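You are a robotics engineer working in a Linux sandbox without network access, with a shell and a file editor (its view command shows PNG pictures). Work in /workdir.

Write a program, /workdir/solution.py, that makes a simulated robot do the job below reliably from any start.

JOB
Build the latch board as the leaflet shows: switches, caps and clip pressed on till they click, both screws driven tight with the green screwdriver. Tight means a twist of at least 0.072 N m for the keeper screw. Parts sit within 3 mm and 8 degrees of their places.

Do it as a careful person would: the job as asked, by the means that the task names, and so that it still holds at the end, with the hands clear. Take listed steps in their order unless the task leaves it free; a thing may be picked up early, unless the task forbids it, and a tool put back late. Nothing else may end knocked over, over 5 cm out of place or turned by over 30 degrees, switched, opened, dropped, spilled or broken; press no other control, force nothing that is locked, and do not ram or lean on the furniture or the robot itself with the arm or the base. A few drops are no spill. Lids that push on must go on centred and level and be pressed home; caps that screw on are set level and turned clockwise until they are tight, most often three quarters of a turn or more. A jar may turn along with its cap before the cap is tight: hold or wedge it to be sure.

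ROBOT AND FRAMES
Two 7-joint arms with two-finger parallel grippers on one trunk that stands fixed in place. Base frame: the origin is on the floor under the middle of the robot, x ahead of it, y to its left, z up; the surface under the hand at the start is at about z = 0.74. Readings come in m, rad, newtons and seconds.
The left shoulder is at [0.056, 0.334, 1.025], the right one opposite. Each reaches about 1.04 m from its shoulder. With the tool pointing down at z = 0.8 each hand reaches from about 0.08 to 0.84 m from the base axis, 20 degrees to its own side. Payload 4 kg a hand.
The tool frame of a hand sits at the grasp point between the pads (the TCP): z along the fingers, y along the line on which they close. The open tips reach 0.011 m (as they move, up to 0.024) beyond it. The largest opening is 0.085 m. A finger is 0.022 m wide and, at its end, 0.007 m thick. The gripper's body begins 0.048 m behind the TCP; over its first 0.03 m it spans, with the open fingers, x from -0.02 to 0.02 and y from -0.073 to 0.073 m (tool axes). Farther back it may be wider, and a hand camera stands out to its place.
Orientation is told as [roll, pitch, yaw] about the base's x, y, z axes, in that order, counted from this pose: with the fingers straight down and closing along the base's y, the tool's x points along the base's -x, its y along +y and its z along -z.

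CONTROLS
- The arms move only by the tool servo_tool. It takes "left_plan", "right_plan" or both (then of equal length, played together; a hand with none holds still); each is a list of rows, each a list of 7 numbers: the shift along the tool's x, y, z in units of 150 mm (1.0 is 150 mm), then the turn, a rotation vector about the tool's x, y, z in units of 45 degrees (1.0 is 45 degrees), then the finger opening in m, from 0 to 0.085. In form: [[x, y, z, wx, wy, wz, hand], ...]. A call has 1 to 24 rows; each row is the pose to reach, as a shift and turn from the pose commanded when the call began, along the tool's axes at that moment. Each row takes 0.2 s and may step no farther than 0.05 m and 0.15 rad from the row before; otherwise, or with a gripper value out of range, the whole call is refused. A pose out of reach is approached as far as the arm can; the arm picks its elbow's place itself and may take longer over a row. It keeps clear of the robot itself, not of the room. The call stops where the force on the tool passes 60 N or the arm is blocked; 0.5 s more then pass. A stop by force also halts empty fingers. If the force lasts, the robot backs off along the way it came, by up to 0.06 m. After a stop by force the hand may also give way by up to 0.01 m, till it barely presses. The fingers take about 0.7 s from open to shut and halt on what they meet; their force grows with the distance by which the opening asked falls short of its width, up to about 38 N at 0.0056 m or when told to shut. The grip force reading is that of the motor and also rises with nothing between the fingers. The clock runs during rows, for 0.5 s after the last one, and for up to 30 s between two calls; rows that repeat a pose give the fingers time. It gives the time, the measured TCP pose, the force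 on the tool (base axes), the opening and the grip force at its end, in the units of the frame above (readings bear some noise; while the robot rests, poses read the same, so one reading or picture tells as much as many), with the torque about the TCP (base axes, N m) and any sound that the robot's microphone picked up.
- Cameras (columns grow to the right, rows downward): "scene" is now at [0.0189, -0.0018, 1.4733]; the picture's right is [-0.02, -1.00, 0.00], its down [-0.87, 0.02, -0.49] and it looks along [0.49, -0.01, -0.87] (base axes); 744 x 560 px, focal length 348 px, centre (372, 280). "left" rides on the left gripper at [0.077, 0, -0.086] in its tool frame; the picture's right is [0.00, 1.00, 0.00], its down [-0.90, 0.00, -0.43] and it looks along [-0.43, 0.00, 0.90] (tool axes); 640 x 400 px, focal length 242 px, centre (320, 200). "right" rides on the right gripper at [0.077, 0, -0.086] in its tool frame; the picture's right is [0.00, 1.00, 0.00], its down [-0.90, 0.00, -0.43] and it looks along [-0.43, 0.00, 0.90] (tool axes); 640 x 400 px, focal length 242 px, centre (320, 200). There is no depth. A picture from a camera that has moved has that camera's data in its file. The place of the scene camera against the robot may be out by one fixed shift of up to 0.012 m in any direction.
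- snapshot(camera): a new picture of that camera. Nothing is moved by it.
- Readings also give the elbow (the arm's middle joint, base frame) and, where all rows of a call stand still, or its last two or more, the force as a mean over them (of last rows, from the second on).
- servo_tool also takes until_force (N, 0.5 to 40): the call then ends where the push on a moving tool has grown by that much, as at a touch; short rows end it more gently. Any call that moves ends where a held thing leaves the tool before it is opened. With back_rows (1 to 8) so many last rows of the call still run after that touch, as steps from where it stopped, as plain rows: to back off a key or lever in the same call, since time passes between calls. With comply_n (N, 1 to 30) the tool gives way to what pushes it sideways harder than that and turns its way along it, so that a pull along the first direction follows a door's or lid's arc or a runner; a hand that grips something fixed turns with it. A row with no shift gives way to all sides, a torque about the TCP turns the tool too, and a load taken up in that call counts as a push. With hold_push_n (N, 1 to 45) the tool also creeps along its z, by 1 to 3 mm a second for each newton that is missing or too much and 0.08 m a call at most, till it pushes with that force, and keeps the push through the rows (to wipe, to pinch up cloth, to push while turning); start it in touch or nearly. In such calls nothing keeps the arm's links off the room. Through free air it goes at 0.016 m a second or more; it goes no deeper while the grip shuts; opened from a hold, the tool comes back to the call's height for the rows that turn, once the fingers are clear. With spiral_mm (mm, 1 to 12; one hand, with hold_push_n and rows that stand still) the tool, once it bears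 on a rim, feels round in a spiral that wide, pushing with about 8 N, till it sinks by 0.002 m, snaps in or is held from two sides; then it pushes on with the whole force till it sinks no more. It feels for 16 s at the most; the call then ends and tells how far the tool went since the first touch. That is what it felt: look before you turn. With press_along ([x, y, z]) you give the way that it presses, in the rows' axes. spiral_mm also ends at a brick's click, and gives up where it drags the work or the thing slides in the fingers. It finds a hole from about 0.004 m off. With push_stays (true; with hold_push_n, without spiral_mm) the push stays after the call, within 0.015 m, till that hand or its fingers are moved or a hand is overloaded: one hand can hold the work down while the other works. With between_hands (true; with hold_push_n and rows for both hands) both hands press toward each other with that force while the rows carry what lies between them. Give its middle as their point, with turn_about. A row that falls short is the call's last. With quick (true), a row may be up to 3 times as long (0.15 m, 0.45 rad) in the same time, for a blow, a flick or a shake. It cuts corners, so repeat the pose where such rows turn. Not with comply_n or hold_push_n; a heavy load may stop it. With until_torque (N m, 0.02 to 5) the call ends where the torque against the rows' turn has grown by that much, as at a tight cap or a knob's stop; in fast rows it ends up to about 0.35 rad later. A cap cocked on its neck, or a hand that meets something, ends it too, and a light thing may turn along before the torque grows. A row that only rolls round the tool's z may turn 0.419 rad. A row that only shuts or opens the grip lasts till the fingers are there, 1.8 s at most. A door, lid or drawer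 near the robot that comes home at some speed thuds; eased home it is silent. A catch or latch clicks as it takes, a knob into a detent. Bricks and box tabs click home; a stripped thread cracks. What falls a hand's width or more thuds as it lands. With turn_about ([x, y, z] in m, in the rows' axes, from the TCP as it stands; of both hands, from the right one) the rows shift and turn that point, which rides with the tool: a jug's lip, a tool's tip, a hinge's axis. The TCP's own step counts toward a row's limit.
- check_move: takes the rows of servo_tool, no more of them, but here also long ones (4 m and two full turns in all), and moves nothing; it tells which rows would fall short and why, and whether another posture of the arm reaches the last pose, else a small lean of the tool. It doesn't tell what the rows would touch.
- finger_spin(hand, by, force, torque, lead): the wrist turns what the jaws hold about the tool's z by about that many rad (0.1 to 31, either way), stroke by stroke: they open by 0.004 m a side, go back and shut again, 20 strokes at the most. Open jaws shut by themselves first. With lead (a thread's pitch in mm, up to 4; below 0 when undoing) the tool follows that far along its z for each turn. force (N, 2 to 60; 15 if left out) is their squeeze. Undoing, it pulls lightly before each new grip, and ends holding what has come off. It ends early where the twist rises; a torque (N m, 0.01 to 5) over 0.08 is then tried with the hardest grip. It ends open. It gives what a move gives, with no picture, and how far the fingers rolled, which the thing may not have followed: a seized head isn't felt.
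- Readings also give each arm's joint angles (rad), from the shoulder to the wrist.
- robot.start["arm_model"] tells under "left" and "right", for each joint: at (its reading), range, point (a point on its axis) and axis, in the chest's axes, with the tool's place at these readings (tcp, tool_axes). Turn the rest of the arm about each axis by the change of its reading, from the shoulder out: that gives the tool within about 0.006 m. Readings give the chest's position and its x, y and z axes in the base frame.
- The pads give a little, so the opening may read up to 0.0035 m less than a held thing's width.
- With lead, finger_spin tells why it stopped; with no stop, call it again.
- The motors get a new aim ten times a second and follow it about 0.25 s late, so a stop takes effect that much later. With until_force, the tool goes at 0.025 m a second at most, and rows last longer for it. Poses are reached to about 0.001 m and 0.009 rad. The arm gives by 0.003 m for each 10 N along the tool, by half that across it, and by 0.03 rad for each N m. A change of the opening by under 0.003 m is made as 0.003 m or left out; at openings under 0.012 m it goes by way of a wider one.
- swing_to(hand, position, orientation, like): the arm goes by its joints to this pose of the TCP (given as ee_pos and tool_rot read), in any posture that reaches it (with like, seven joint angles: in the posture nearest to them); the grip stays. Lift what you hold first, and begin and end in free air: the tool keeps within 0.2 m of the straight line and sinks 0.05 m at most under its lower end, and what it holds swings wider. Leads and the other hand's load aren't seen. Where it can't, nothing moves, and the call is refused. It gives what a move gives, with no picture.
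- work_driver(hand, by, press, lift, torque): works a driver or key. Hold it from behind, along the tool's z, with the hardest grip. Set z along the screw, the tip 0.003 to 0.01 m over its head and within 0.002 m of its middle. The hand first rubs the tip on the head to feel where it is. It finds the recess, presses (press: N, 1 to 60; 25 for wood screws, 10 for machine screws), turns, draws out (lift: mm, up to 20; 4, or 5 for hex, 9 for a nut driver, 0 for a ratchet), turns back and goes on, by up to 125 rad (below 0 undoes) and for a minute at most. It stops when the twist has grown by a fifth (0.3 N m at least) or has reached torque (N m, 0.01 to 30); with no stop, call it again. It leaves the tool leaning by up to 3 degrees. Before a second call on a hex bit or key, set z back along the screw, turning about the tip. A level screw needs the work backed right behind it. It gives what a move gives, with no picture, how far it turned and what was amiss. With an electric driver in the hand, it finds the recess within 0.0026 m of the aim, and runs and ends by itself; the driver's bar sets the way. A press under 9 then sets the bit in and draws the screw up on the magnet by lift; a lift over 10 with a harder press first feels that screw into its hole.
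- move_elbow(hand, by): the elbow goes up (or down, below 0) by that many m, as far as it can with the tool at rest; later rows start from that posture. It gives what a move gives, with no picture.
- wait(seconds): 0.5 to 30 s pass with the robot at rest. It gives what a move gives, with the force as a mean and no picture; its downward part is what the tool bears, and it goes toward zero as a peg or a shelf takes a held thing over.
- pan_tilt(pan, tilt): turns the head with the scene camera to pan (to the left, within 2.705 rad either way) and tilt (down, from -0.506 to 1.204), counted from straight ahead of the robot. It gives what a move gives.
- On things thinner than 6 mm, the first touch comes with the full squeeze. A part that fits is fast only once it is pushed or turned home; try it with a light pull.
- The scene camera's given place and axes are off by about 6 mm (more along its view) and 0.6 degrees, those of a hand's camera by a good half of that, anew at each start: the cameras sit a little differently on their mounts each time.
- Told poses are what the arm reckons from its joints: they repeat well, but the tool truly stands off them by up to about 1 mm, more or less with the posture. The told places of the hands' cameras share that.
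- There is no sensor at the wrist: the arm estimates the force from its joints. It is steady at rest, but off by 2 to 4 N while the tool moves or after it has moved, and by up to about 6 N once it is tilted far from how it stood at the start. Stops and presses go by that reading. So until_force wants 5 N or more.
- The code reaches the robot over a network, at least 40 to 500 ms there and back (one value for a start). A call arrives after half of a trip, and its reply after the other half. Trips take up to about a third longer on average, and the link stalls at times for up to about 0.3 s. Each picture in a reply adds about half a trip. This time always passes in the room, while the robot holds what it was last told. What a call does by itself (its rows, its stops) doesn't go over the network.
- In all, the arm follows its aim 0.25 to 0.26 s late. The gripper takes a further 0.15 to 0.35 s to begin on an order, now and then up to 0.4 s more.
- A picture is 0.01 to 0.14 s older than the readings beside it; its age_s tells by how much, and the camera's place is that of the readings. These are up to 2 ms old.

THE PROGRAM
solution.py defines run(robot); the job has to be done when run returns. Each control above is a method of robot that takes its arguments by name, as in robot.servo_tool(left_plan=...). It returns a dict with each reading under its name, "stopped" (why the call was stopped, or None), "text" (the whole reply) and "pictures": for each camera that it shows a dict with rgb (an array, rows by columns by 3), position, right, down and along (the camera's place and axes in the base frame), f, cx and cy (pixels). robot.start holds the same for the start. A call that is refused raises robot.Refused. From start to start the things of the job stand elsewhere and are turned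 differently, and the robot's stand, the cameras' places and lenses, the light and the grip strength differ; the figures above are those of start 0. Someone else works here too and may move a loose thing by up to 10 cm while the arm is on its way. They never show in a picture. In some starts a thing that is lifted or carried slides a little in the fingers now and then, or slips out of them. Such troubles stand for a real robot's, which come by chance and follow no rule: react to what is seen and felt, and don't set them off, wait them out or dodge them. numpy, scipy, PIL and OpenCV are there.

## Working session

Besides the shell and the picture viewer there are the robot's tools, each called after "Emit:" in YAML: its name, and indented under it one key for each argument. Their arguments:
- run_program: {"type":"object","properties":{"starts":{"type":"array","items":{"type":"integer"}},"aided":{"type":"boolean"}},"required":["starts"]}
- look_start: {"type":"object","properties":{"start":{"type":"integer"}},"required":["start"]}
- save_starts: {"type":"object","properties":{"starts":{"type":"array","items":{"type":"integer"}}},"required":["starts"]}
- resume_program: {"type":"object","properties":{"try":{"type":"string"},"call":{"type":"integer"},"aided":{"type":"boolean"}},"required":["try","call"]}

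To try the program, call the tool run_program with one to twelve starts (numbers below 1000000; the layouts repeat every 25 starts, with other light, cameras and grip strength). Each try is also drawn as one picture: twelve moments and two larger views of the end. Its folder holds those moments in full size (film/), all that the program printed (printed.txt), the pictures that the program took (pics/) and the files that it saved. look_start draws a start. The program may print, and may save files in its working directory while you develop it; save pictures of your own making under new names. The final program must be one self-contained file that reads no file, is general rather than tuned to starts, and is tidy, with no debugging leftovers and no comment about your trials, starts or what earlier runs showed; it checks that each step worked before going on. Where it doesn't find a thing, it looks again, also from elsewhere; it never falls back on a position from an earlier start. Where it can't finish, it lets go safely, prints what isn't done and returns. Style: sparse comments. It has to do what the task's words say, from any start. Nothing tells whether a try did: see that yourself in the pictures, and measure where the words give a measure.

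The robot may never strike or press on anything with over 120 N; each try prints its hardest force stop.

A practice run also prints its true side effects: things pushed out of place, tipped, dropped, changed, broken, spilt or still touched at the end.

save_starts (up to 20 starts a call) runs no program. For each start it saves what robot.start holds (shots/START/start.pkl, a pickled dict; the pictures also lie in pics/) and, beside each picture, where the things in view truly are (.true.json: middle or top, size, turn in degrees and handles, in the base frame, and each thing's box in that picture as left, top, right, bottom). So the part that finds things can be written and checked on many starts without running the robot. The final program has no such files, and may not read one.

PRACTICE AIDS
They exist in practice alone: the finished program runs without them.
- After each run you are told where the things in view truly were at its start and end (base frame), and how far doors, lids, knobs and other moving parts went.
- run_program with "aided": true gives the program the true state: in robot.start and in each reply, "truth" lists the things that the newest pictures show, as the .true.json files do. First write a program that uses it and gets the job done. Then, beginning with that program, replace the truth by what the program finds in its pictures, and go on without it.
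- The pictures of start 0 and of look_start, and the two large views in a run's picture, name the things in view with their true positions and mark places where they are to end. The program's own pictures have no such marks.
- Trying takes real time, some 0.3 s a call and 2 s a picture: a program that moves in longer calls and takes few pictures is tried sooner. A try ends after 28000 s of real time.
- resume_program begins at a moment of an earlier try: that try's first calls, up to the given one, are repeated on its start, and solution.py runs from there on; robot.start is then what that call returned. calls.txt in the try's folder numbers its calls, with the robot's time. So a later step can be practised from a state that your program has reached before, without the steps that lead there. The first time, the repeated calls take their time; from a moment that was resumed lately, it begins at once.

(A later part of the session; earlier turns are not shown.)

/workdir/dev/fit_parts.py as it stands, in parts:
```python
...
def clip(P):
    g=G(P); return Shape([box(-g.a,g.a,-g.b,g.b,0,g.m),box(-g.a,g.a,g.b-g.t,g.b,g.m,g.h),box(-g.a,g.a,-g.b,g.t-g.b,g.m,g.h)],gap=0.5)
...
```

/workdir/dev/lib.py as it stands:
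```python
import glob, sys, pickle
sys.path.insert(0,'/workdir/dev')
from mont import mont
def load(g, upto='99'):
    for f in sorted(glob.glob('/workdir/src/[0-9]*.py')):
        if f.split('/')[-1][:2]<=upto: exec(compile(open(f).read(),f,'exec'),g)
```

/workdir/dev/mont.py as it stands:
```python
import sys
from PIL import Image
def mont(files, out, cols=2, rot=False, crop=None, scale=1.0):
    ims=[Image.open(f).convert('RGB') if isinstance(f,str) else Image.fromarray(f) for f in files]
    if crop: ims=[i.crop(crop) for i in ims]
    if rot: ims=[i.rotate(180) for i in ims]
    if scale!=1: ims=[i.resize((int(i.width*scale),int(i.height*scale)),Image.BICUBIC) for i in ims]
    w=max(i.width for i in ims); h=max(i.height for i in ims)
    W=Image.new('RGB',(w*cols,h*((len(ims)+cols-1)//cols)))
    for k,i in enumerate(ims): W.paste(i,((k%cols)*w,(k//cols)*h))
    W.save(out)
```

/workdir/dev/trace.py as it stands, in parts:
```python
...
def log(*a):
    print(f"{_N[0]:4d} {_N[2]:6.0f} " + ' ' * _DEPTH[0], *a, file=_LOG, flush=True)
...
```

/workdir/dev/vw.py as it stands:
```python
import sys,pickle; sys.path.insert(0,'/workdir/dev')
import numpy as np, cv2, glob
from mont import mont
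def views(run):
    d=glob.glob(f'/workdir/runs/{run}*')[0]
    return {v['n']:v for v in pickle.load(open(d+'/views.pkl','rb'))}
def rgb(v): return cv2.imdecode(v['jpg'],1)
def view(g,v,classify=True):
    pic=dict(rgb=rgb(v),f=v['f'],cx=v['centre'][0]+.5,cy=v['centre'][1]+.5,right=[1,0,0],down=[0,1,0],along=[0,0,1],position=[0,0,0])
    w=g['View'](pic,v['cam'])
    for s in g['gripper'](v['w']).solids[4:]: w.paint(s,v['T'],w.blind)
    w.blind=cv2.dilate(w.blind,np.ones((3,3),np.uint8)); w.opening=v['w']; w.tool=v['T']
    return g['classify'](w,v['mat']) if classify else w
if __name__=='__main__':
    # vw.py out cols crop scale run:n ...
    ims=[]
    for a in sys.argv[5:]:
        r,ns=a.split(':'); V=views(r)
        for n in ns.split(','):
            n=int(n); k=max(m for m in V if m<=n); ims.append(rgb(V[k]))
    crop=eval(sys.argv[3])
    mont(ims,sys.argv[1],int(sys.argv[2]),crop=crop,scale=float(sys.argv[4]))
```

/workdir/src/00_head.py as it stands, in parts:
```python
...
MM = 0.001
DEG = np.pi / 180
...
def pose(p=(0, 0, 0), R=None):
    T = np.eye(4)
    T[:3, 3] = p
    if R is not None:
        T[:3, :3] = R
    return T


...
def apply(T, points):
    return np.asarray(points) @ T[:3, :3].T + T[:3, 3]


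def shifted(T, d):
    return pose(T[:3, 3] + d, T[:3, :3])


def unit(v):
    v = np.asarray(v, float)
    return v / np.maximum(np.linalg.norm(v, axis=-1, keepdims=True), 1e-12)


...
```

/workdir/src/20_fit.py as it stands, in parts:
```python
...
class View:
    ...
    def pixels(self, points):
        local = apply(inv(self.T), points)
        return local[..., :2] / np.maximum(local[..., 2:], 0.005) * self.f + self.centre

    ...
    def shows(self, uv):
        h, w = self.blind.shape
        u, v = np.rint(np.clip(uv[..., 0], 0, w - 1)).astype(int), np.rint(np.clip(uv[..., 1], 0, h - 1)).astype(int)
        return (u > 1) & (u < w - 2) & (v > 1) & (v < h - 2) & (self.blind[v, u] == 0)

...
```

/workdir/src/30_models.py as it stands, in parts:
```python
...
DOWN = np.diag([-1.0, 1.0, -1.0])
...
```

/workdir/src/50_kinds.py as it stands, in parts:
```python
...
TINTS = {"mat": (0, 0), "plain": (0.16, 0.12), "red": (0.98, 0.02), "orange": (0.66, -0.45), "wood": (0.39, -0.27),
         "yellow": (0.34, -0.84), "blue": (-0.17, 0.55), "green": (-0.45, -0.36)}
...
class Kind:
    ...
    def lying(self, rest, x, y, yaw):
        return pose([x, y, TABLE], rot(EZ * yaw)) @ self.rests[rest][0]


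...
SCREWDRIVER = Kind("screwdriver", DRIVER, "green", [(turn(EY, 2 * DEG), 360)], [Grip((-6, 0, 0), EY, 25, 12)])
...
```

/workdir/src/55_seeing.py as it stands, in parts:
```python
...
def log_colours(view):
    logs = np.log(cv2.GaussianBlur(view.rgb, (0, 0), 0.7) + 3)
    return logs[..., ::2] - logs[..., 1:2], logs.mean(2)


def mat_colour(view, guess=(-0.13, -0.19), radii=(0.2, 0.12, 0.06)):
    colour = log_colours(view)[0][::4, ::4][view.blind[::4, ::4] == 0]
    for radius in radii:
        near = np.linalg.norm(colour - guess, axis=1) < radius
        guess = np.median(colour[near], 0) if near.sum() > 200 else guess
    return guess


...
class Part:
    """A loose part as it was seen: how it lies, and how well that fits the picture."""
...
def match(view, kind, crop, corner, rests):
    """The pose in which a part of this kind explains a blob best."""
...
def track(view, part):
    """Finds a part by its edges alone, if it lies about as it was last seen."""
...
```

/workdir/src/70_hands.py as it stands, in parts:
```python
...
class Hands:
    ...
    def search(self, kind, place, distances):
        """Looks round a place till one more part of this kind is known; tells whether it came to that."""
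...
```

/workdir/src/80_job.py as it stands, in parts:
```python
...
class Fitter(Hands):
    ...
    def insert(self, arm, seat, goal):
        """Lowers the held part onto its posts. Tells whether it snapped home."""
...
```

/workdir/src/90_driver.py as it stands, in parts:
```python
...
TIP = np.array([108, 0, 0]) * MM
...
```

```bash
cd /workdir; cat > dev/drv.sh <<'E'
f=$(ls -d runs/$1*|head -1)/log.txt; n=$(grep -n " drive " $f | head -1 | cut -d: -f1)
tail -n +$n $f | awk '/ report /{gsub(/\[ */,"[");s=$0; sub(/.*report +/,"",s); gsub(/ False/,"",s); printf "%s; ", s; p=1; next} /!!/{if(d!=$1){if(p)print ""; p=0; print; d=$1}; next} /measure_driver|true_up| drive |hand_over|withdraw|regroup|return_driver|lay_down| pick /{if(p)print ""; p=0; print}' | sed 's/  */ /g' | head -${2:-40} | cut -c1-${3:-330}
E
bash dev/drv.sh 024_start7 60
```

```text
 384 764 drive <screw -94,30>
 387 773 pick <screwdriver r0 [ 528.8 -108.6] yaw92 s0.76> <T R w25/37 lean12 roll0 st0.0 ->-1 g[ 0.5 0. 12.2]>
 391 781 !! pick Dropped the screwdriver slipped out
 393 784 drive <screw -94,30>
 395 788 pick <screwdriver r0 [ 522.8 -103.5] yaw93 s0.85> <T R w25/37 lean12 roll0 st0.0 ->-1 g[ 0.5 0. 12.2]>
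 400 796 hand_over R
 405 809 = measure_driver found 0.577 tip [110. -0.1 0.6] d[-1.1 -0.4 3.4] r[ 0. -0.7 -0.2]
 411 820 = measure_driver found 0.573 tip [ -1.5 2.4 159.5] d[0.1 2.7 1.3] r[-0.9 -0. -0. ]
 417 831 = true_up found 0.535 tip [ -2.2 2.8 159.1] d[-0.6 0.3 -0.4] r[-0.2 -0. -0. ]
1 [-0.1 0.2 -0.8]; 2 [-0.2 0.6 -1.2]; 3 [-0.2 0.8 -1.8]; 4 [-0.4 0.8 -2.4]; 5 [-0.2 0.6 -3. ]; 6 [-0. 0.7 -3.5]; 7 [-0.5 0.9 -4.3]; 8 [-0.9 0.5 -4.9]; 9 [2.1 -0.6 -4.6] True; 
 485 1036 withdraw L <screw -94,30>
 488 1043 drive <screw 94,30>
 488 1043 hand_over L
 493 1055 = measure_driver found 0.642 tip [ -2.4 1.2 158.5] d[-0.3 -1.6 -0.6] r[ 0.5 -0.3 -0. ]
 499 1067 = measure_driver found 0.566 tip [113.5 -1.3 6.8] d[-0. -0.7 4.8] r[ 0.1 -1.8 -0.1]
 499 1067 lay_down R [ 529.6 -120. 754.4][-1.6 1.6 91. ] 0
 510 1098 pick <screwdriver r0 [ 532.7 -112.4] yaw91 s0.82> <T L w25/37 lean12 roll0 st0.1 ->-1 g[ 0.5 0. 12.2]>
 515 1106 hand_over L
 516 1108 !! hand_over Dropped the screwdriver slipped out
 520 1121 drive <screw 94,30>
 524 1134 pick <screwdriver r0 [487.9 -27.8] yaw91 s0.82> <T L w25/37 lean12 roll0 st0.3 ->-1 g[ 0.5 0. 12.2]>
 529 1142 hand_over L
 533 1150 = measure_driver found 0.46 tip [111.2 0.4 -4. ] d[-0.7 0.3 3.9] r[-0. -1.1 0.1]
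 539 1162 = measure_driver found 0.619 tip [ 0.4 -1. 158.1] d[ 0.3 -0.7 -0.1] r[0.3 0.1 0. ]
 545 1172 = true_up found 0.487 tip [ 0.1 -1.6 158.3] d[-0.3 -0.6 0.2] r[ 0.1 0.1 -0. ]
1 [1. -0.3 -1.2]; 2 [1.5 -2.3 -3.9]; 3 [5.6 -2.3 -1.7]; 4 [1.9 0.6 -5.3]; 5 [2.2 0.6 -6.1]; 6 [1.8 -0. -6.5]; 7 [1.9 0.1 -7.4]; 8 [5.7 0.5 -4.3]; 
 608 1379 !! drive Trouble the screw does not follow the screwdriver
 608 1379 drive <screw 94,30>
 618 1403 = true_up found 0.493 tip [ 0.3 -0.4 156.6] d[ 0.3 1.3 -1.7] r[-0.6 0.2 0. ]
1 [0.1 -0.3 -6.3]; 2 [0.2 -0.1 -7.2]; 3 [-0.8 0.9 -7.3]; 4 [0.6 0.1 -7.7]; 5 [-0.3 0.3 -7.7] True; 
 657 1516 withdraw R <screw 94,30>
 660 1523 return_driver 
 660 1523 hand_over R
 666 1538 = measure_driver found 0.597 tip [ -0.1 0.2 156.3] d[-0.4 0.6 -0.4] r[-0. -0.3 0. ]
 672 1550 = measure_driver found 0.438 tip [111.3 0.2 3.7] d[-2.7 0.1 1.6] r[ 0. -0.5 0. ]
 672 1550 lay_down L [ 529.6 -120. 754.4][-1.6 1.6 91. ] 0
```

```bash
cd /workdir; bash dev/drv.sh 024_start1 60
```

```text
 440 807 drive <screw -94,30>
 444 819 pick <screwdriver r0 [ 477.1 -255. ] yaw96 s0.80> <T L w25/37 lean12 roll0 st0.5 ->-1 g[ 0.5 0. 12.2]>
 449 825 hand_over L
 453 835 = measure_driver found 0.476 tip [114.3 -0.1 -2.7] d[-0.7 -0.4 4.4] r[ 0.1 -1.1 -0.1]
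 459 845 = measure_driver found 0.59 tip [ -1.2 -0.3 161. ] d[ 0.3 -0.8 2.9] r[ 0.2 -0.1 0. ]
 465 854 = true_up found 0.46 tip [ -1.4 -0.9 161.2] d[-0.1 -0.6 0.2] r[ 0.4 -0.1 0. ]
1 [1.1 0.2 -3.4]; 2 [1.2 0.3 -4. ]; 3 [0.7 0.2 -4.5]; 4 [1.3 -0.1 -5.1]; 5 [1.3 0. -5.6]; 6 [1.2 0.1 -6.3]; 7 [1.1 0.2 -7.1]; 8 [0.9 -0.3 -7.5]; 9 [0.5 0.1 -7.7] True; 
 532 1049 withdraw R <screw -94,30>
 535 1056 drive <screw 94,30>
 544 1075 = true_up found 0.407 tip [ -1.8 -0.4 160.9] d[-0.4 0.6 -0.3] r[-0.4 -0.5 0. ]
1 [1.2 0.1 -6.7]; 2 [0.6 0.1 -7.5]; 3 [2. 2.1 -9. ]; 4 [1.8 -1.2 -6.6]; 
 579 1177 !! drive Trouble the screw does not follow the screwdriver
 579 1177 drive <screw 94,30>
 589 1198 = true_up found 0.338 tip [ -0.2 -0.8 159.2] d[ 1.5 -0.4 -1.7] r[-0.3 1.3 -0. ]
1 [1.4 -1.5 -5.6]; 2 [1.7 0.9 -9.1]; 3 [0.2 -1.9 -6.8]; 4 [1.3 0.8 -9.4]; 
 626 1305 !! drive Trouble the tip went down beside the screw
 626 1305 drive <screw 94,30>
 636 1327 = true_up found 0.426 tip [ 0.8 0.6 155. ] d[ 1. 1.4 -4.2] r[-0.5 0.3 -0. ]
1 [-0.2 -0.2 -6.2] True; 
 648 1360 withdraw R <screw 94,30>
 651 1366 return_driver 
 651 1366 hand_over R
 656 1378 = measure_driver found 0.589 tip [ 0.2 0.8 155.1] d[-0.6 0.2 0.2] r[ 0.2 -0.7 -0. ]
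 662 1388 = measure_driver found 0.444 tip [112.2 0.1 2. ] d[-2.5 0.3 0.7] r[ 0. -0. 0.1]
 662 1388 lay_down L [413.8 0. 754.4][0. 2. 0.] 0
 673 1416 pick <screwdriver r0 [420.9 4.3] yaw-1 s0.86> <T R w25/37 lean7 roll0 st0.0 ->-1 g[ 0. 0. 12.1]>
 677 1422 lay_down R [ 477. -261.5 754.4][-1.7 1.5 96.6] 0
```

```bash
cd /workdir; bash dev/drv.sh 024_start4 42 200; python - <<'E'
import sys; sys.path.insert(0,'dev')
from vw import *
V=views('024_start4'); last=None
for n in sorted(V):
    t=[(x['centre'],x['yaw'],x['tilt']) for x in V[n]['truth'] or [] if 'screwdriver' in x['name']]
    if t and n>560 and t!=last and not V[n]['load']: print(n,t); last=t
E
```

```text
 397 738 drive <screw -94,30>
 400 747 pick <screwdriver r0 [ 494.4 -172.2] yaw98 s0.82> <T R w25/37 lean12 roll0 st0.0 ->-1 g[ 0.5 0. 12.2]>
 405 754 hand_over R
 410 767 = measure_driver found 0.544 tip [111.2 -1.3 0.3] d[-1.9 -1.4 5.5] r[ 0. -1.4 -0.5]
 416 777 = measure_driver found 0.581 tip [ -0.8 2.6 159.3] d[-0.4 3. 1.8] r[-1.2 -0. -0. ]
 422 786 = true_up found 0.458 tip [ -1.2 2.3 161.5] d[-0.4 -0.3 2.3] r[ 0.5 -0.5 0. ]
 425 796 !! drive Dropped the screwdriver slipped out
 434 822 drive <screw -94,30>
 467 897 pick <screwdriver r0 [376.8 -67.9] yaw-13 s0.81> <T R w25/37 lean12 roll0 st0.0 ->-1 g[ 0.5 0. 12.2]>
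 472 904 hand_over R
 476 913 = measure_driver found 0.492 tip [113.4 -0. -1.2] d[ 0.3 -0.1 4.8] r[ 0. -2.2 -0. ]
 482 924 = measure_driver found 0.539 tip [ 0. 3.4 158.6] d[-0.3 3.6 0.9] r[-1.2 0.1 0. ]
 487 933 !! true_up Dropped the screwdriver slipped out
 489 941 regroup R
 496 962 drive <screw -94,30>
 500 975 pick <screwdriver r0 [494.4 -27.7] yaw-107 s0.70> <T R w25/37 lean12 roll0 st0.7 ->-1 g[ 0.5 0. 12.2]>
 505 982 hand_over R
 509 992 = measure_driver found 0.337 tip [117.6 0.1 -1.6] d[ 4.6 -0. 8.5] r[-0.1 -4. -0.2]
 515 1003 = measure_driver found 0.453 tip [ 3.3 2.8 160.5] d[3.1 3.2 2.4] r[-1. 1.2 0. ]
 521 1012 = true_up found 0.478 tip [ 2.8 2.2 159.9] d[-0.5 -0.5 -0.7] r[ 0.3 -0.6 0. ]
1 [0.1 0.1 -1.1]; 2 [-1. 1.2 -5.3]; 3 [-0.7 1.2 -5.9]; 4 [1. 0.1 -3.6]; 5 [-0.2 2.2 -6.2]; 6 [2.1 1.3 -4.7]; 
 571 1158 !! drive Trouble the screw does not follow the screwdriver
 571 1158 drive <screw -94,30>
 580 1178 = true_up found 0.515 tip [ 2. -0.1 158.6] d[-0.8 -2.4 -1.2] r[ 0.7 -0.5 0. ]
1 [0.1 -0.3 -7.4]; 2 [0.2 0.1 -8.2]; 3 [0.1 0.8 -7.9] True; 
 606 1254 withdraw L <screw -94,30>
 609 1261 drive <screw 94,30>
 609 1261 hand_over L
 614 1272 = measure_driver found 0.509 tip [ 2. 0.4 158.7] d[0.1 0.5 0.1] r[-0.3 -0. -0. ]
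 620 1283 = measure_driver found 0.525 tip [109.9 -1.5 8.7] d[-4. -1.2 6.8] r[ 0.1 -2.3 -0.5]
 620 1283 lay_down R [ 494.6 -178.8 754.4][-1.7 1.5 99. ] 0
 631 1312 pick <screwdriver r0 [ 495.9 -174.5] yaw98 s0.77> <T L w25/37 lean12 roll0 st0.5 ->-1 g[ 0.5 0. 12.2]>
 636 1319 hand_over L
 640 1328 = measure_driver found 0.551 tip [119.2 0.3 -2.6] d[ 2.6 -0.1 0.9] r[ 0.1 -1.6 0.1]
 646 1339 = measure_driver found 0.53 tip [ -0.9 -1. 158.9] d[-1. -1.4 0.5] r[ 0.6 -0.7 -0. ]
 652 1348 = true_up found 0.519 tip [ -1.3 -1.9 159.1] d[-0.4 -0.9 0.2] r[0.2 0.1 0. ]
1 [2.5 0.2 -4.3]; 2 [1.9 0.1 -6.9]; 3 [2.4 -0.5 -6.3]; 4 [2.5 -0.2 -7.9]; 5 [2.7 0. -8.3]; 6 [2. -0.4 -9.2]; 
 703 1496 !! drive Trouble the tip went down beside the screw
 703 1496 drive <screw 94,30>
 713 1518 = true_up found 0.542 tip [ -1.7 -0.2 156.7] d[-0.4 1.7 -2.4] r[-0.5 -0.2 -0. ]
1 [0.6 -0.2 -7.5]; 2 [0.3 0.1 -8.1]; 3 [-0.1 -0.8 -8.3] True; 
 738 1593 withdraw R <screw 94,30>
576 [([0.479, -0.007, 0.889], -91.0, 42)]
578 [([0.484, -0.003, 0.885], -85.0, 84)]
580 [([0.474, -0.001, 0.883], -95.0, 111)]
614 [([0.484, -0.005, 0.886], -85.0, 80)]
619 [([0.485, -0.004, 0.885], -85.0, 80)]
631 [([0.491, -0.167, 0.753], 102.0, 79)]
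640 [([0.475, 0.011, 0.884], 95.0, 80)]
645 [([0.475, 0.01, 0.884], 95.0, 80)]
648 [([0.479, 0.006, 0.88], 90.0, 130)]
650 [([0.474, 0.009, 0.883], 95.0, 91)]
652 [([0.481, 0.012, 0.884], 86.0, 61)]
709 [([0.48, -0.001, 0.883], 88.0, 130)]
711 [([0.476, 0.001, 0.885], 95.0, 96)]
713 [([0.482, 0.004, 0.888], 85.0, 58)]
745 [([0.475, 0.004, 0.886], 95.0, 80)]
758 [([0.544, -0.075, 0.748], 111.0, 157)]
```

```bash
cd /workdir; awk '$1>=548 && $1<=580' runs/024_start7/log.txt | cut -c1-200 | sed "s/'hold_push_n'/hp/;s/'until_torque'/ut/;s/'until_force'/uf/"
```

```text
 549   1186     truth in hand [ 1.7 -3.   1.8] tilt 82
 552   1194     truth in hand [ 1.6 -3.8  0.7] tilt 90
 552   1194   = measure_board (pic549 pic552) found 0.606 d[ 0.7  0.3 -0.2] r[-0.  -0.   0.1]
 552   1194   = measure_board (pic549 pic552) found 0.601 d[ 0.  -0.  -0.3] r[-0. -0. -0.]
 554   1198   . r 7 {uf: 5} [710.2 -78.6 936.1] F [ 0.6 -0.3  1.6] Mz0.00 w29.2 stopped in row 4 (right hand): FORCE
 555   1204   . r 24 {hp: 10, ut: 0.3} [709.7 -80.1 934.5] F [-0.2 -1.4  8.6] Mz0.10 w29.2 
 556   1207   . r 11 {hp: 10, ut: 0.3} [708.9 -79.5 934. ] F [ 0.2 -1.9  7.9] Mz0.02 w29.2 
 556   1207   report  1 [ 1.  -0.3 -1.2] False
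 561   1219   . r 7 {uf: 5} [710.4 -78.6 933.8] F [ 0.2 -0.6  0.2] Mz-0.11 w29.2 stopped in row 6 (right hand): FORCE
 562   1225   . r 24 {hp: 10, ut: 0.3} [711.5 -80.7 931.6] F [ 1.  -1.4  8.7] Mz-0.15 w29.2 
 563   1230   . r 11 {hp: 10, ut: 0.3} [708.9 -80.4 931.3] F [-0.1 -2.   9.5] Mz-0.08 w29.2 
 563   1230   report  2 [ 1.5 -2.3 -3.9] False
 568   1242   . r 7 {uf: 5} [710.3 -77.7 933.4] F [ 0.2 -0.1  0.1] Mz-0.21 w29.2 stopped in row 5 (right hand): FORCE
 569   1251   . r 24 {hp: 10, ut: 0.3} [712.4 -80.6 933.2] F [ 1.2 -1.5 10.6] Mz-0.21 w29.2 
 570   1256   . r 11 {hp: 10, ut: 0.3} [711.4 -80.5 933.3] F [ 2.  -3.9  8.8] Mz-0.03 w29.2 
 570   1256   report  3 [ 5.6 -2.3 -1.7] False
 575   1268   . r 8 {uf: 5} [710.5 -78.8 931.5] F [ 0.5 -0.9  0.3] Mz-0.07 w29.2 stopped in row 7 (right hand): FORCE
 576   1274   . r 24 {hp: 10, ut: 0.3} [710.9 -80.1 930.1] F [-0.7 -0.3  9.5] Mz0.03 w29.2 
 577   1277   . r 11 {hp: 10, ut: 0.3} [710.1 -78.4 929.9] F [-0.9 -1.4  9.5] Mz-0.10 w29.2 
 577   1277   report  4 [ 1.9  0.6 -5.3] False
```

```bash
cd /workdir; grep -h "left the tool" runs/024*/log.txt runs/02[01]*/log.txt | cut -c1-230; awk '$1>=738 && $1<=770' runs/024_start4/log.txt | cut -c1-170 | head -24; python dev/vw.py /tmp/a.png 2 None 0.9 024_start4:745,758,760,762
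```

```text
 375    688     . l 17  [483.1   6.2 818.3] F [ 0.7 -1.7  1.2] Mz-0.09 w0.0 stopped in row 15 (left hand): the held thing left the tool
 425    796   . l 24  [527.2  55.9 933. ] F [-0.8  0.5  0.6] Mz0.06 w0.0 stopped in row 7 (left hand): the held thing left the tool
 487    933     . l 9  [479.8  34.4 925.8] F [-0.2 -1.   0.8] Mz0.03 w0.0 stopped in row 8 (left hand): the held thing left the tool
 754   1629    . l 10  [ 493.2 -152.7  826.8] F [-1.  -0.6 -0.1] Mz0.01 w0.0 stopped in row 7 (left hand): the held thing left the tool
 391    781      . r 3  [ 529.3 -119.1  816.5] F [ 0.9  0.6 -1.5] Mz0.00 w0.0 stopped in row 3 (right hand): the held thing left the tool
 516   1108     . l 10  [479.7   4.1 903.7] F [-4.7  0.6 -0.1] Mz0.52 w0.0 stopped in row 9 (left hand): the held thing left the tool
 434    816     . r 24  [454.9  -7.2 878.1] F [ 1.3 -0.7  2.1] Mz-0.06 w0.0 stopped in row 21 (right hand): the held thing left the tool
 738   1593   . r 11 {'hold_push_n': 10, 'until_torque': 0.22} [674.7 -74.  927.3] F [-0.1  0.1  0.6] Mz-0.08 w31.3 stopped in row 6 (right hand): the torque grew by the 
 738   1593   report  3 [-0.1 -0.8 -8.3] True
 738   1593   withdraw  R <screw 94,30>
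 740   1598      truth in hand [-3.7  0.1  0.1] tilt 86
 741   1600  return_driver 
 741   1600   hand_over  R
 746   1610       truth in hand [-4.3  0.1 -0.8] tilt 80
 746   1610    = measure_driver found 0.501 tip [ -1.3   0.2 156.7] d[0.4 0.3 0. ] r[-0.1  0.   0. ]
 747   1615    . l 20 {'until_force': 12} [479.2  -3.  895.6] F [-0.1  0.8  1.4] Mz-0.12 w54.7 
 751   1621       truth in hand [-1.  -4.3 -0.6] tilt 80
 752   1621    = measure_driver found 0.5 tip [108.7  -0.4  12.5] d[-5.6 -0.1 10.7] r[-0.  -3.4 -0.3]
 752   1621   lay_down  L [ 494.6 -178.8  754.4][-1.7  1.5 99. ] 0
 754   1629    . l 10  [ 493.2 -152.7  826.8] F [-1.  -0.6 -0.1] Mz0.01 w0.0 stopped in row 7 (left hand): the held thing left the tool
 754   1629   !! lay_down Dropped the screwdriver slipped out
 754   1629  !! return_driver Dropped the screwdriver slipped out
 754   1629  recover  the screwdriver slipped out
 754   1629   search  screwdriver [ 492.7 -146.3  740. ] (0.26 0.2 0.26)
 754   1629    inspect  [ 492.7 -146.3  740. ] 0.26 ()
 758   1640    = inspect pic758
 758   1640    inspect  [ 492.7 -146.3  740. ] 0.2 (pic758)
 761   1649    = inspect pic761
 761   1649    inspect  [ 492.7 -146.3  740. ] 0.26 (pic758 pic761)
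 763   1654    = inspect pic763
 763   1654   = search True
```

View /tmp/a.png

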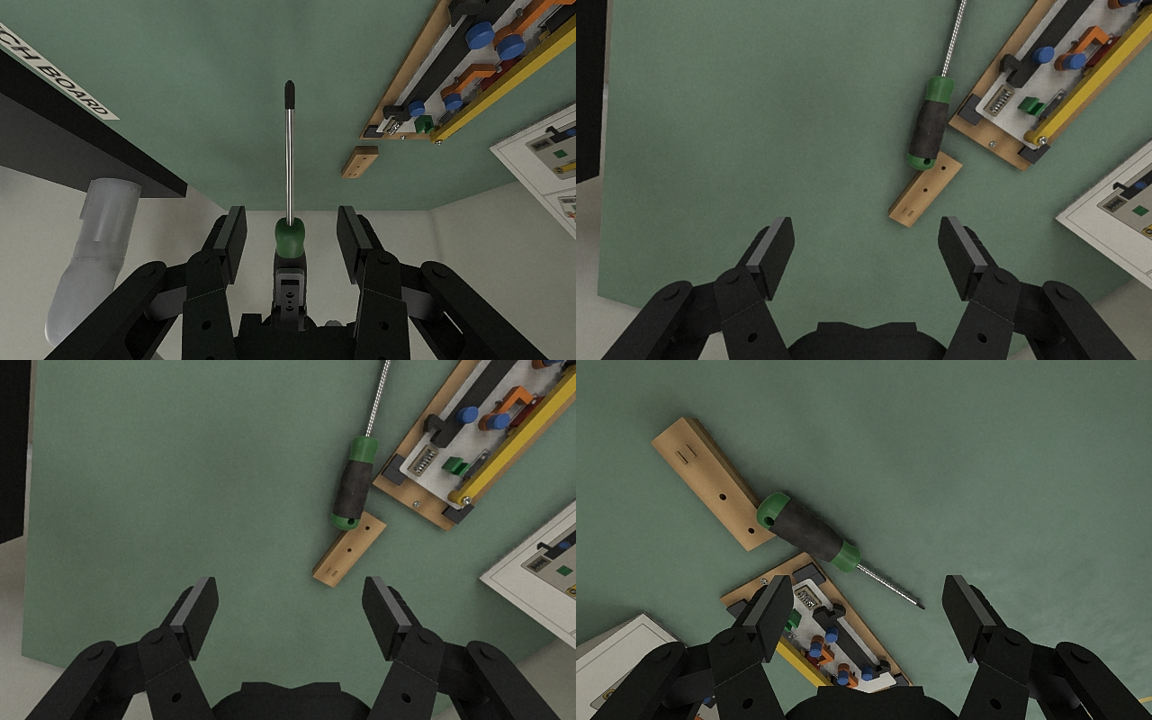

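```bash
cd /workdir; cat > /tmp/t4.py <<'E'
import sys; sys.path.insert(0,'/workdir/dev')
from lib import *; load(globals())
from vw import *
import re
np.set_printoptions(precision=1,suppress=True,linewidth=200)
for run in ('024_start7','024_start4','024_start1'):
    J=dict(pickle.load(open(f'runs/{run}/joints.pkl','rb'))); L=open(f'runs/{run}/log.txt').read().split('\n'); tip=None; out=[]
    def flush():
        if len(out)>2:
            a=np.array(out); print(run,len(a),'hover sd',a[:,0:2].std(0),'contact sd',a[:,2:4].std(0),'contact-hover',(a[:,2:4]-a[:,:2]).mean(0),'lean',a[:,4].mean().round(1))
        out.clear()
    for l in L:
        m=re.search(r'true_up found \S+ tip \[(.*?)\]',l)
        if m: flush(); tip=np.array(m.group(1).split(),float)
        m=re.match(r" *(\d+) +\d+ +\. ([lr]) \d+ \{'until_force': 5\}",l)
        if m and tip is not None:
            a={'l':'left','r':'right'}[m.group(2)]; n=int(m.group(1)); row=[]
            for k in (n-1,n):
                R=Rotation.from_euler('xyz',J[k][a+'_tool_rot']).as_matrix()@DOWN; row+=list((np.array(J[k][a+'_ee_pos'])*1000+R@tip)[:2])
            out.append(row+[np.arccos(-R[2,2])/DEG])
    flush()
names=list(TINTS)
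for run,n in (('024_start7',386),('024_start1',443),('024_start4',399),('021_start6',323)):
    V=views(run); n=max(k for k in V if k<=n); v=V[n]; w=view(globals(),v)
    t=[x for x in v['truth'] if 'screwdriver' in x['name']][0]
    T=track(w,Part(SCREWDRIVER,0,SCREWDRIVER.lying(0,*t['centre'][:2],t['yaw']*DEG),1)); col,br=log_colours(w); col=col-mat_colour(w,v['mat'],(0.06,0.05))
    xs=np.arange(-94,14,6); uv=np.rint(w.pixels(apply(T.T,np.c_[xs,0*xs,0*xs+8]*MM))).astype(int); ok=w.shows(uv); uv=np.clip(uv,0,[639,399])
    print(run,round(T.score,2),' '.join(f"{x}:{col[b,a,0]:.1f},{col[b,a,1]:.1f},{w.shade[b,a]:.1f}" for x,(a,b),o in zip(xs,uv,ok) if o))
E
OMP_NUM_THREADS=1 python /tmp/t4.py
```

```text
024_start7 9 hover sd [0.6 0.6] contact sd [0.4 0.3] contact-hover [1.3 0.7] lean 3.6
024_start7 8 hover sd [0.6 0.4] contact sd [0.5 0.4] contact-hover [0.3 0. ] lean 5.1
024_start7 5 hover sd [0.9 0.5] contact sd [0.3 0.1] contact-hover [-0.4  0.7] lean 5.1
024_start4 6 hover sd [0.5 0.2] contact sd [0.5 0.7] contact-hover [ 0.8 -0.3] lean 0.2
024_start4 3 hover sd [0.1 0.2] contact sd [0.3 0.3] contact-hover [0.4 0.3] lean 0.2
024_start4 7 hover sd [0.6 0.3] contact sd [0.4 0.5] contact-hover [ 0.4 -0.8] lean 0.3
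024_start4 3 hover sd [0.4 0.4] contact sd [0.1 0.2] contact-hover [ 0.1 -0.2] lean 0.1
024_start1 9 hover sd [0.5 0.5] contact sd [0.3 0.2] contact-hover [ 0.1 -0.5] lean 2.0
024_start1 4 hover sd [0.5 0.3] contact sd [0.8 0.7] contact-hover [ 1.3 -0.3] lean 0.4
024_start1 5 hover sd [0.6 0.8] contact sd [0.9 0.7] contact-hover [ 0.5 -0.6] lean 0.3
024_start7 0.8 -94:-0.0,-0.0,-0.2 -88:-0.3,-0.3,-0.2 -82:-0.2,-0.4,-1.2 -76:0.2,0.1,-0.4 -70:0.2,0.1,-0.3 -64:0.2,0.1,-0.4 -58:0.2,0.0,-0.5 -52:0.2,0.1,-0.4 -46:0.2,0.1,-0.4 -40:0.2,0.1,-0.5 -34:0.2,0.1,-0.4 -28:0.2,0.1,-0.4 -22:0.2,0.1,-0.4 -16:0.1,-0.0,-0.4 -10:-0.2,-0.3,-0.1 -4:-0.2,-0.3,-0.2 2:-0.2,-0.2,-0.0 8:-0.1,-0.1,0.0
024_start1 0.91 -94:-0.0,-0.1,-0.2 -88:-0.2,-0.3,-0.2 -82:-0.4,-0.5,-1.5 -76:0.2,0.1,-0.4 -70:0.2,0.1,-0.5 -64:0.2,0.1,-0.4 -58:0.2,0.1,-0.6 -52:0.2,0.1,-0.5 -46:0.2,0.1,-0.5 -40:0.2,0.1,-0.5 -34:0.2,0.1,-0.5 -28:0.2,0.1,-0.5 -22:0.2,0.1,-0.4 -16:-0.0,-0.1,-0.3 -10:-0.2,-0.3,-0.2 -4:-0.2,-0.3,-0.2 2:-0.2,-0.2,-0.1 8:-0.0,-0.0,0.1
024_start4 0.87 -94:-0.0,-0.0,-0.2 -88:-0.3,-0.3,-0.2 -82:-0.2,-0.2,-1.1 -76:0.2,0.1,-0.4 -70:0.2,0.1,-0.4 -64:0.2,0.1,-0.4 -58:0.2,0.1,-0.5 -52:0.2,0.1,-0.5 -46:0.2,0.1,-0.4 -40:0.2,0.1,-0.5 -34:0.2,0.1,-0.5 -28:0.2,0.1,-0.4 -22:0.2,0.1,-0.4 -16:-0.0,-0.1,-0.3 -10:-0.2,-0.3,-0.2 -4:-0.2,-0.3,-0.2 2:-0.2,-0.2,-0.1 8:-0.1,-0.1,0.0
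021_start6 0.86 -94:-0.2,-0.2,-0.3 -88:-0.4,-0.5,-1.6 -82:0.2,0.1,-0.6 -76:0.2,0.1,-0.6 -70:0.2,0.1,-0.6 -64:0.2,0.1,-0.7 -58:0.2,0.1,-0.6 -52:0.2,0.1,-0.6 -46:0.2,0.1,-0.6 -40:0.2,0.1,-0.6 -34:0.2,0.1,-0.5 -28:0.2,0.1,-0.5 -22:0.2,0.1,-0.5 -16:-0.2,-0.2,-0.1 -10:-0.2,-0.3,-0.1 -4:-0.3,-0.3,-0.1 2:-0.3,-0.3,-0.0 8:-0.3,-0.3,-0.1
```

```bash
cd /workdir; cat > /tmp/t5.py <<'E'
import sys; sys.path.insert(0,'/workdir/dev')
from lib import *; load(globals())
from vw import *
from PIL import Image
np.set_printoptions(precision=1,suppress=True,linewidth=200)
ims=[]
for run,n in (('024_start7',386),('024_start1',443),('024_start4',399),('021_start6',323),('020_start2',345)):
    V=views(run); n=max(k for k in V if k<=n); v=V[n]; w=view(globals(),v)
    t=[x for x in v['truth'] if 'screwdriver' in x['name']][0]
    T=track(w,Part(SCREWDRIVER,0,SCREWDRIVER.lying(0,*t['centre'][:2],t['yaw']*DEG),1)).T
    print(run,t['centre'],t['size'],(apply(T,SCREWDRIVER.middle)-t['centre'])@T[:3,:3]*1000)
    T=shifted(T,-T[:3,0]*((apply(T,SCREWDRIVER.middle)-t['centre'])@T[:3,0]))
    x,y=np.meshgrid(np.arange(-105,120,0.2),np.arange(-20,20,0.2))
    r=np.interp(x,[-95.5,-92,-87,-80,-42,-28,-16,0,6,9,9.1,108],[4,10.1,14.6,16.2,16,14.6,12.2,12.8,11.6,5.5,2.8,2.8])
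    uv=w.pixels(apply(T,np.dstack([x,y,np.sqrt(np.maximum(r*r-y*y,0))])*MM)).astype(np.float32)
    im=np.clip(cv2.remap(w.rgb,uv[...,0],uv[...,1],cv2.INTER_CUBIC)*1.7,0,255).astype('u1')
    for k in (-95.5,-80,-18,9,108): im[:12,int((k+105)*5)]=255; im[-12:,int((k+105)*5)]=255
    ims.append(im[30:170] if False else im)
mont(ims,'/tmp/a.png',1,scale=0.8)
E
OMP_NUM_THREADS=1 python /tmp/t5.py
```

```text
024_start7 [0.53, -0.106, 0.755] [0.204, 0.034, 0.031] [-4.1  0.6 -1. ]
024_start1 [0.476, -0.252, 0.755] [0.204, 0.034, 0.031] [-2.8  0.1 -0.9]
024_start4 [0.494, -0.171, 0.755] [0.204, 0.034, 0.031] [-2.   0.5 -0.9]
021_start6 [0.467, -0.233, 0.755] [0.204, 0.034, 0.031] [-2.7 -1.4 -0.9]
020_start2 [0.454, -0.054, 0.755] [0.204, 0.034, 0.031] [ 0.8 -0.2 -0.8]
```

View /tmp/a.png

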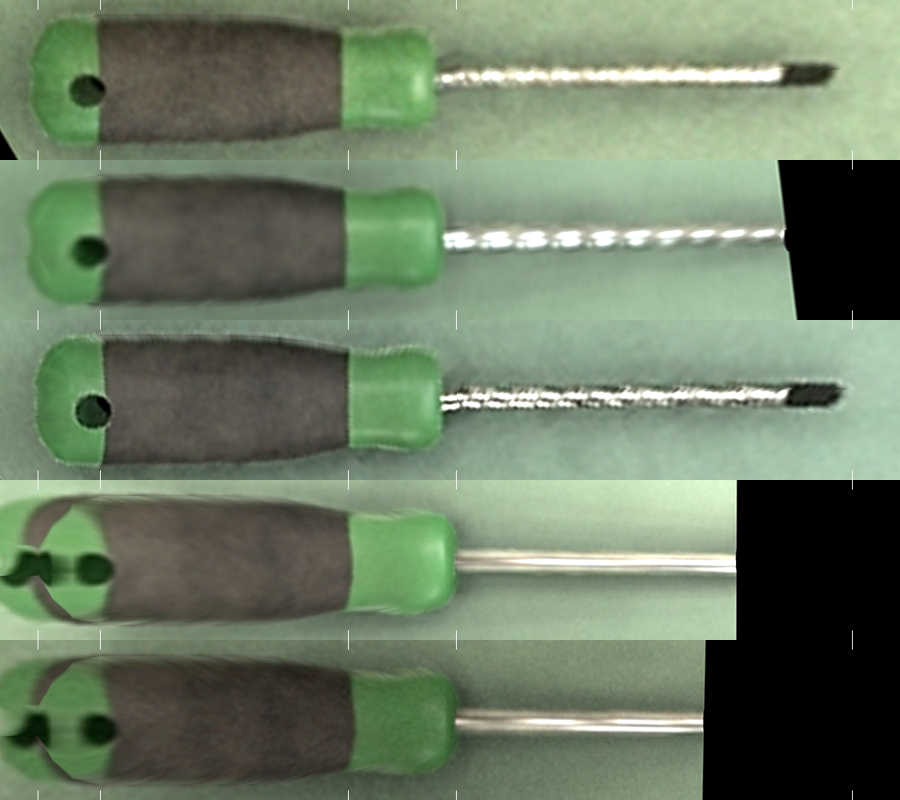

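```bash
cd /workdir; cat > /tmp/t6.py <<'E'
import sys; sys.path.insert(0,'/workdir/dev')
from lib import *; load(globals())
from vw import *
import re
np.set_printoptions(precision=1,suppress=True,linewidth=200)
ims=[]
for run,k in (('024_start7',0),('024_start1',0),('024_start1',3),('024_start4',0)):
    V=views(run); J=dict(pickle.load(open(f'runs/{run}/joints.pkl','rb'))); L=open(f'runs/{run}/log.txt').read().split('\n')
    n=[int(l.split()[0]) for l in L if '= true_up' in l][k]
    ns=[m for m in sorted(V) if m<=n][-3:]; nxt=min(m for m in V if m>n and V[m]['load']); held=V[nxt]['load'][1]; a=V[nxt]['arm']
    for m in ns[1:2]:
        j=J[m-1]; H=pose(j[a+'_ee_pos'],Rotation.from_euler('xyz',j[a+'_tool_rot']).as_matrix()@DOWN)
        w=view(globals(),V[m],False); T=H@held
        z=unit(np.cross(np.cross(T[:3,0],w.eye-T[:3,3]),T[:3,0])); T=pose(T[:3,3],np.c_[T[:3,0],np.cross(z,T[:3,0]),z])
        x,y=np.meshgrid(np.arange(-40,120,0.16),np.arange(-16,16,0.16))
        r=np.interp(x,[-95.5,-92,-87,-80,-42,-28,-16,0,6,9,9.1,103,108],[4,10.1,14.6,16.2,16,14.6,12.2,12.8,11.6,5.5,2.8,2.8,.9])
        uv=w.pixels(apply(T,np.dstack([x,y,np.sqrt(np.maximum(r*r-y*y,0))])*MM)).astype(np.float32)
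        im=np.clip(cv2.remap(w.rgb,uv[...,0],uv[...,1],cv2.INTER_CUBIC)*1.5,0,255).astype('u1')
        for q in (-18,9,92,108): im[:52,int((q+40)/.16)]=255; im[-52:,int((q+40)/.16)]=255
        ims.append(im); print(run,m,apply(held,TIP)*1000)
mont(ims,'/tmp/a.png',1,scale=0.9)
E
OMP_NUM_THREADS=1 python /tmp/t6.py
```

```text
024_start7 415 [ -2.2   2.8 159.1]
024_start1 463 [ -1.4  -0.9 161.2]
024_start1 634 [  0.8   0.6 155. ]
024_start4 420 [112.5  -0.   -8.5]
```

View /tmp/a.png

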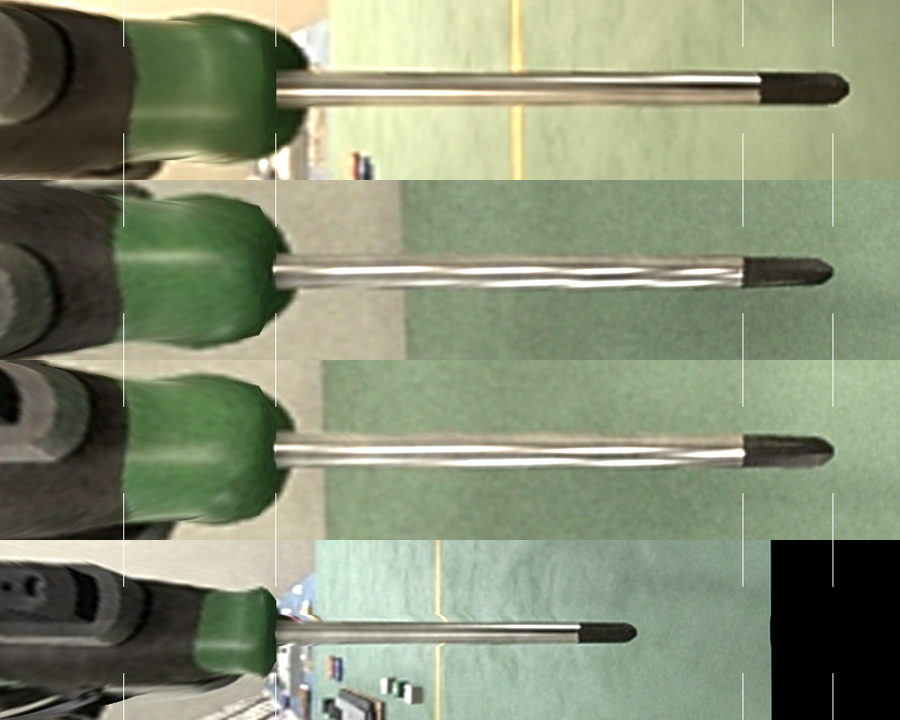

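```bash
cd /workdir; cat > dev/scr.py <<'E'
import sys; sys.path.insert(0,'/workdir/dev')
from vw import *
for run in sys.argv[1:]:
    V=views(run); last={}; out=[]
    for n in sorted(V):
        tr=V[n]['truth'] or []
        for x in tr:
            if 'keeper screw' in x['name'] and x['centre'][2]>0.758 and x['centre'][2]<0.775:
                k=round(x['centre'][1],1); s=(round(x['centre'][2]*1000),x['tilt'])
                if last.get(k)!=s: out.append(f"{n}:y{x['centre'][1]*1000:.0f} z{s[0]} t{s[1]}"); last[k]=s
    print(run,'; '.join(out))
E
python dev/scr.py 024_start1 024_start7 024_start4; grep -n "thread_bar\|until_force': 5" runs/024_start1/log.txt | head -30 | cut -c1-140
```

```text
024_start1 325:y-36 z768 t0; 438:y-224 z768 t0; 534:y-35 z763 t0; 585:y-224 z766 t0; 632:y-224 z764 t0; 650:y-224 z763 t0
024_start7 359:y114 z768 t0; 377:y-75 z768 t0; 487:y114 z763 t0; 614:y-75 z765 t0; 659:y-74 z763 t0
024_start4 354:y115 z768 t0; 394:y-75 z768 t0; 576:y113 z765 t0; 608:y114 z763 t0; 709:y-74 z765 t0; 740:y-74 z763 t0
287: 286    486    thread_bar  R <screw -94,30> pic286 [674.3 -55.6 787.2][-80.5 -79.9 -60.6]
288: 288    490     . r 5 {'until_force': 5} [674.4 -56.  797.6] F [ 2.4 -0.7  0.6] Mz0.38 w8.8 stopped in row 4 (right hand): FORCE
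289: 290    492     . r 5 {'until_force': 5} [674.5 -54.1 797.6] F [ 2.  -1.1  1.1] Mz0.37 w8.8 stopped in row 5 (right hand): FORCE
290: 292    495     . r 5 {'until_force': 5} [674.6 -57.3 798. ] F [ 1.9 -1.   0.6] Mz0.34 w8.8 stopped in row 4 (right hand): FORCE
291: 294    498     . r 5 {'until_force': 5} [675.4 -54.7 797.2] F [ 2.4 -0.9  0.3] Mz0.44 w8.8 stopped in row 5 (right hand): FORCE
292: 296    501     . r 5 {'until_force': 5} [673.3 -55.4 797.2] F [ 2.2 -1.3  2.8] Mz0.40 w8.8 stopped in row 5 (right hand): FORCE
293: 298    504     . r 5 {'until_force': 5} [674.7 -53.2 797.9] F [ 2.  -0.6 -0.8] Mz0.38 w8.8 stopped in row 5 (right hand): FORCE
294: 300    507     . r 5 {'until_force': 5} [675.4 -55.9 796.8] F [ 2.7 -0.7  0.4] Mz0.51 w8.8 stopped in row 5 (right hand): FORCE
295: 302    510     . r 5 {'until_force': 5} [672.7 -55.6 797.7] F [ 3.  -1.   0.5] Mz0.42 w8.8 stopped in row 5 (right hand): FORCE
296: 304    513     . r 5 {'until_force': 5} [674.8 -58.1 797.4] F [ 2.  -1.4 -0.5] Mz0.31 w8.8 stopped in row 4 (right hand): FORCE
297: 304    513    !! thread_bar Trouble the screw did not find the bar's hole
317: 318    544    thread_bar  L <screw -94,30> pic318 [672.3 -15.9 785.2][ 75.9 -77.   65.4]
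318: 320    548     . l 5 {'until_force': 5} [672.7 -18.9 791. ] F [6.9 0.4 5.2] Mz-0.59 w8.8 
319: 321    549    = thread_bar [672.3 -15.9 785.2][ 75.9 -77.   65.4]
390: 430    788    thread_bar  R <screw 94,30> pic430 [ 673.1 -243.7  785.5][-76.9 -76.7 -63.9]
391: 432    791     . r 5 {'until_force': 5} [ 675.1 -243.   790. ] F [ 2.9 -1.1  0.3] Mz0.49 w8.8 
392: 433    792    = thread_bar [ 673.1 -243.7  785.5][-76.9 -76.7 -63.9]
428: 474    877   . r 7 {'until_force': 5} [667.  -37.3 937.4] F [0.2 0.2 0.2] Mz0.03 w28.9 stopped in row 6 (right hand): FORCE
432: 481    898   . r 7 {'until_force': 5} [666.8 -37.2 935.5] F [-0.7  0.1  0.6] Mz0.10 w28.9 stopped in row 6 (right hand): FORCE
436: 488    918   . r 7 {'until_force': 5} [665.8 -37.9 934.8] F [-1.4 -0.5 -0.3] Mz0.08 w28.9 stopped in row 6 (right hand): FORCE
440: 495    939   . r 8 {'until_force': 5} [666.5 -37.1 934.4] F [-0.5 -0.5  0.3] Mz0.07 w28.9 stopped in row 6 (right hand): FORCE
444: 502    960   . r 7 {'until_force': 5} [666.4 -37.6 933.8] F [-0.7 -0.2 -0.7] Mz0.01 w28.9 stopped in row 7 (right hand): FORCE
448: 509    982   . r 7 {'until_force': 5} [666.4 -36.8 933.2] F [-0.6  0.1  0.1] Mz0.07 w28.9 stopped in row 7 (right hand): FORCE
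452: 516   1003   . r 7 {'until_force': 5} [666.4 -37.4 932.4] F [-0.4  0.5 -0.3] Mz0.02 w28.9 stopped in row 7 (right hand): FORCE
456: 523   1024   . r 7 {'until_force': 5} [666.5 -37.3 931.8] F [-1.  -0.4  0.6] Mz0.06 w28.9 stopped in row 7 (right hand): FORCE
460: 530   1044   . r 7 {'until_force': 5} [666.4 -37.5 933.4] F [-0.1  0.7 -1. ] Mz0.04 w28.9 stopped in row 7 (right hand): FORCE
473: 553   1097   . r 7 {'until_force': 5} [ 671.9 -223.2  932.3] F [ 0.5 -0.8  0.3] Mz0.08 w28.9 stopped in row 6 (right hand): FORCE
477: 560   1118   . r 7 {'until_force': 5} [ 671.8 -223.2  930.9] F [-1.4  1.1 -1.6] Mz0.13 w28.9 stopped in row 7 (right hand): FORCE
481: 567   1138   . r 7 {'until_force': 5} [ 671.4 -223.3  930.4] F [-0.5  0.2 -0.3] Mz0.07 w28.9 stopped in row 7 (right hand): FORCE
485: 574   1159   . r 7 {'until_force': 5} [ 671.4 -222.8  931.6] F [-0.8  0.5  1. ] Mz0.02 w28.9 stopped in row 7 (right hand): FORCE
```

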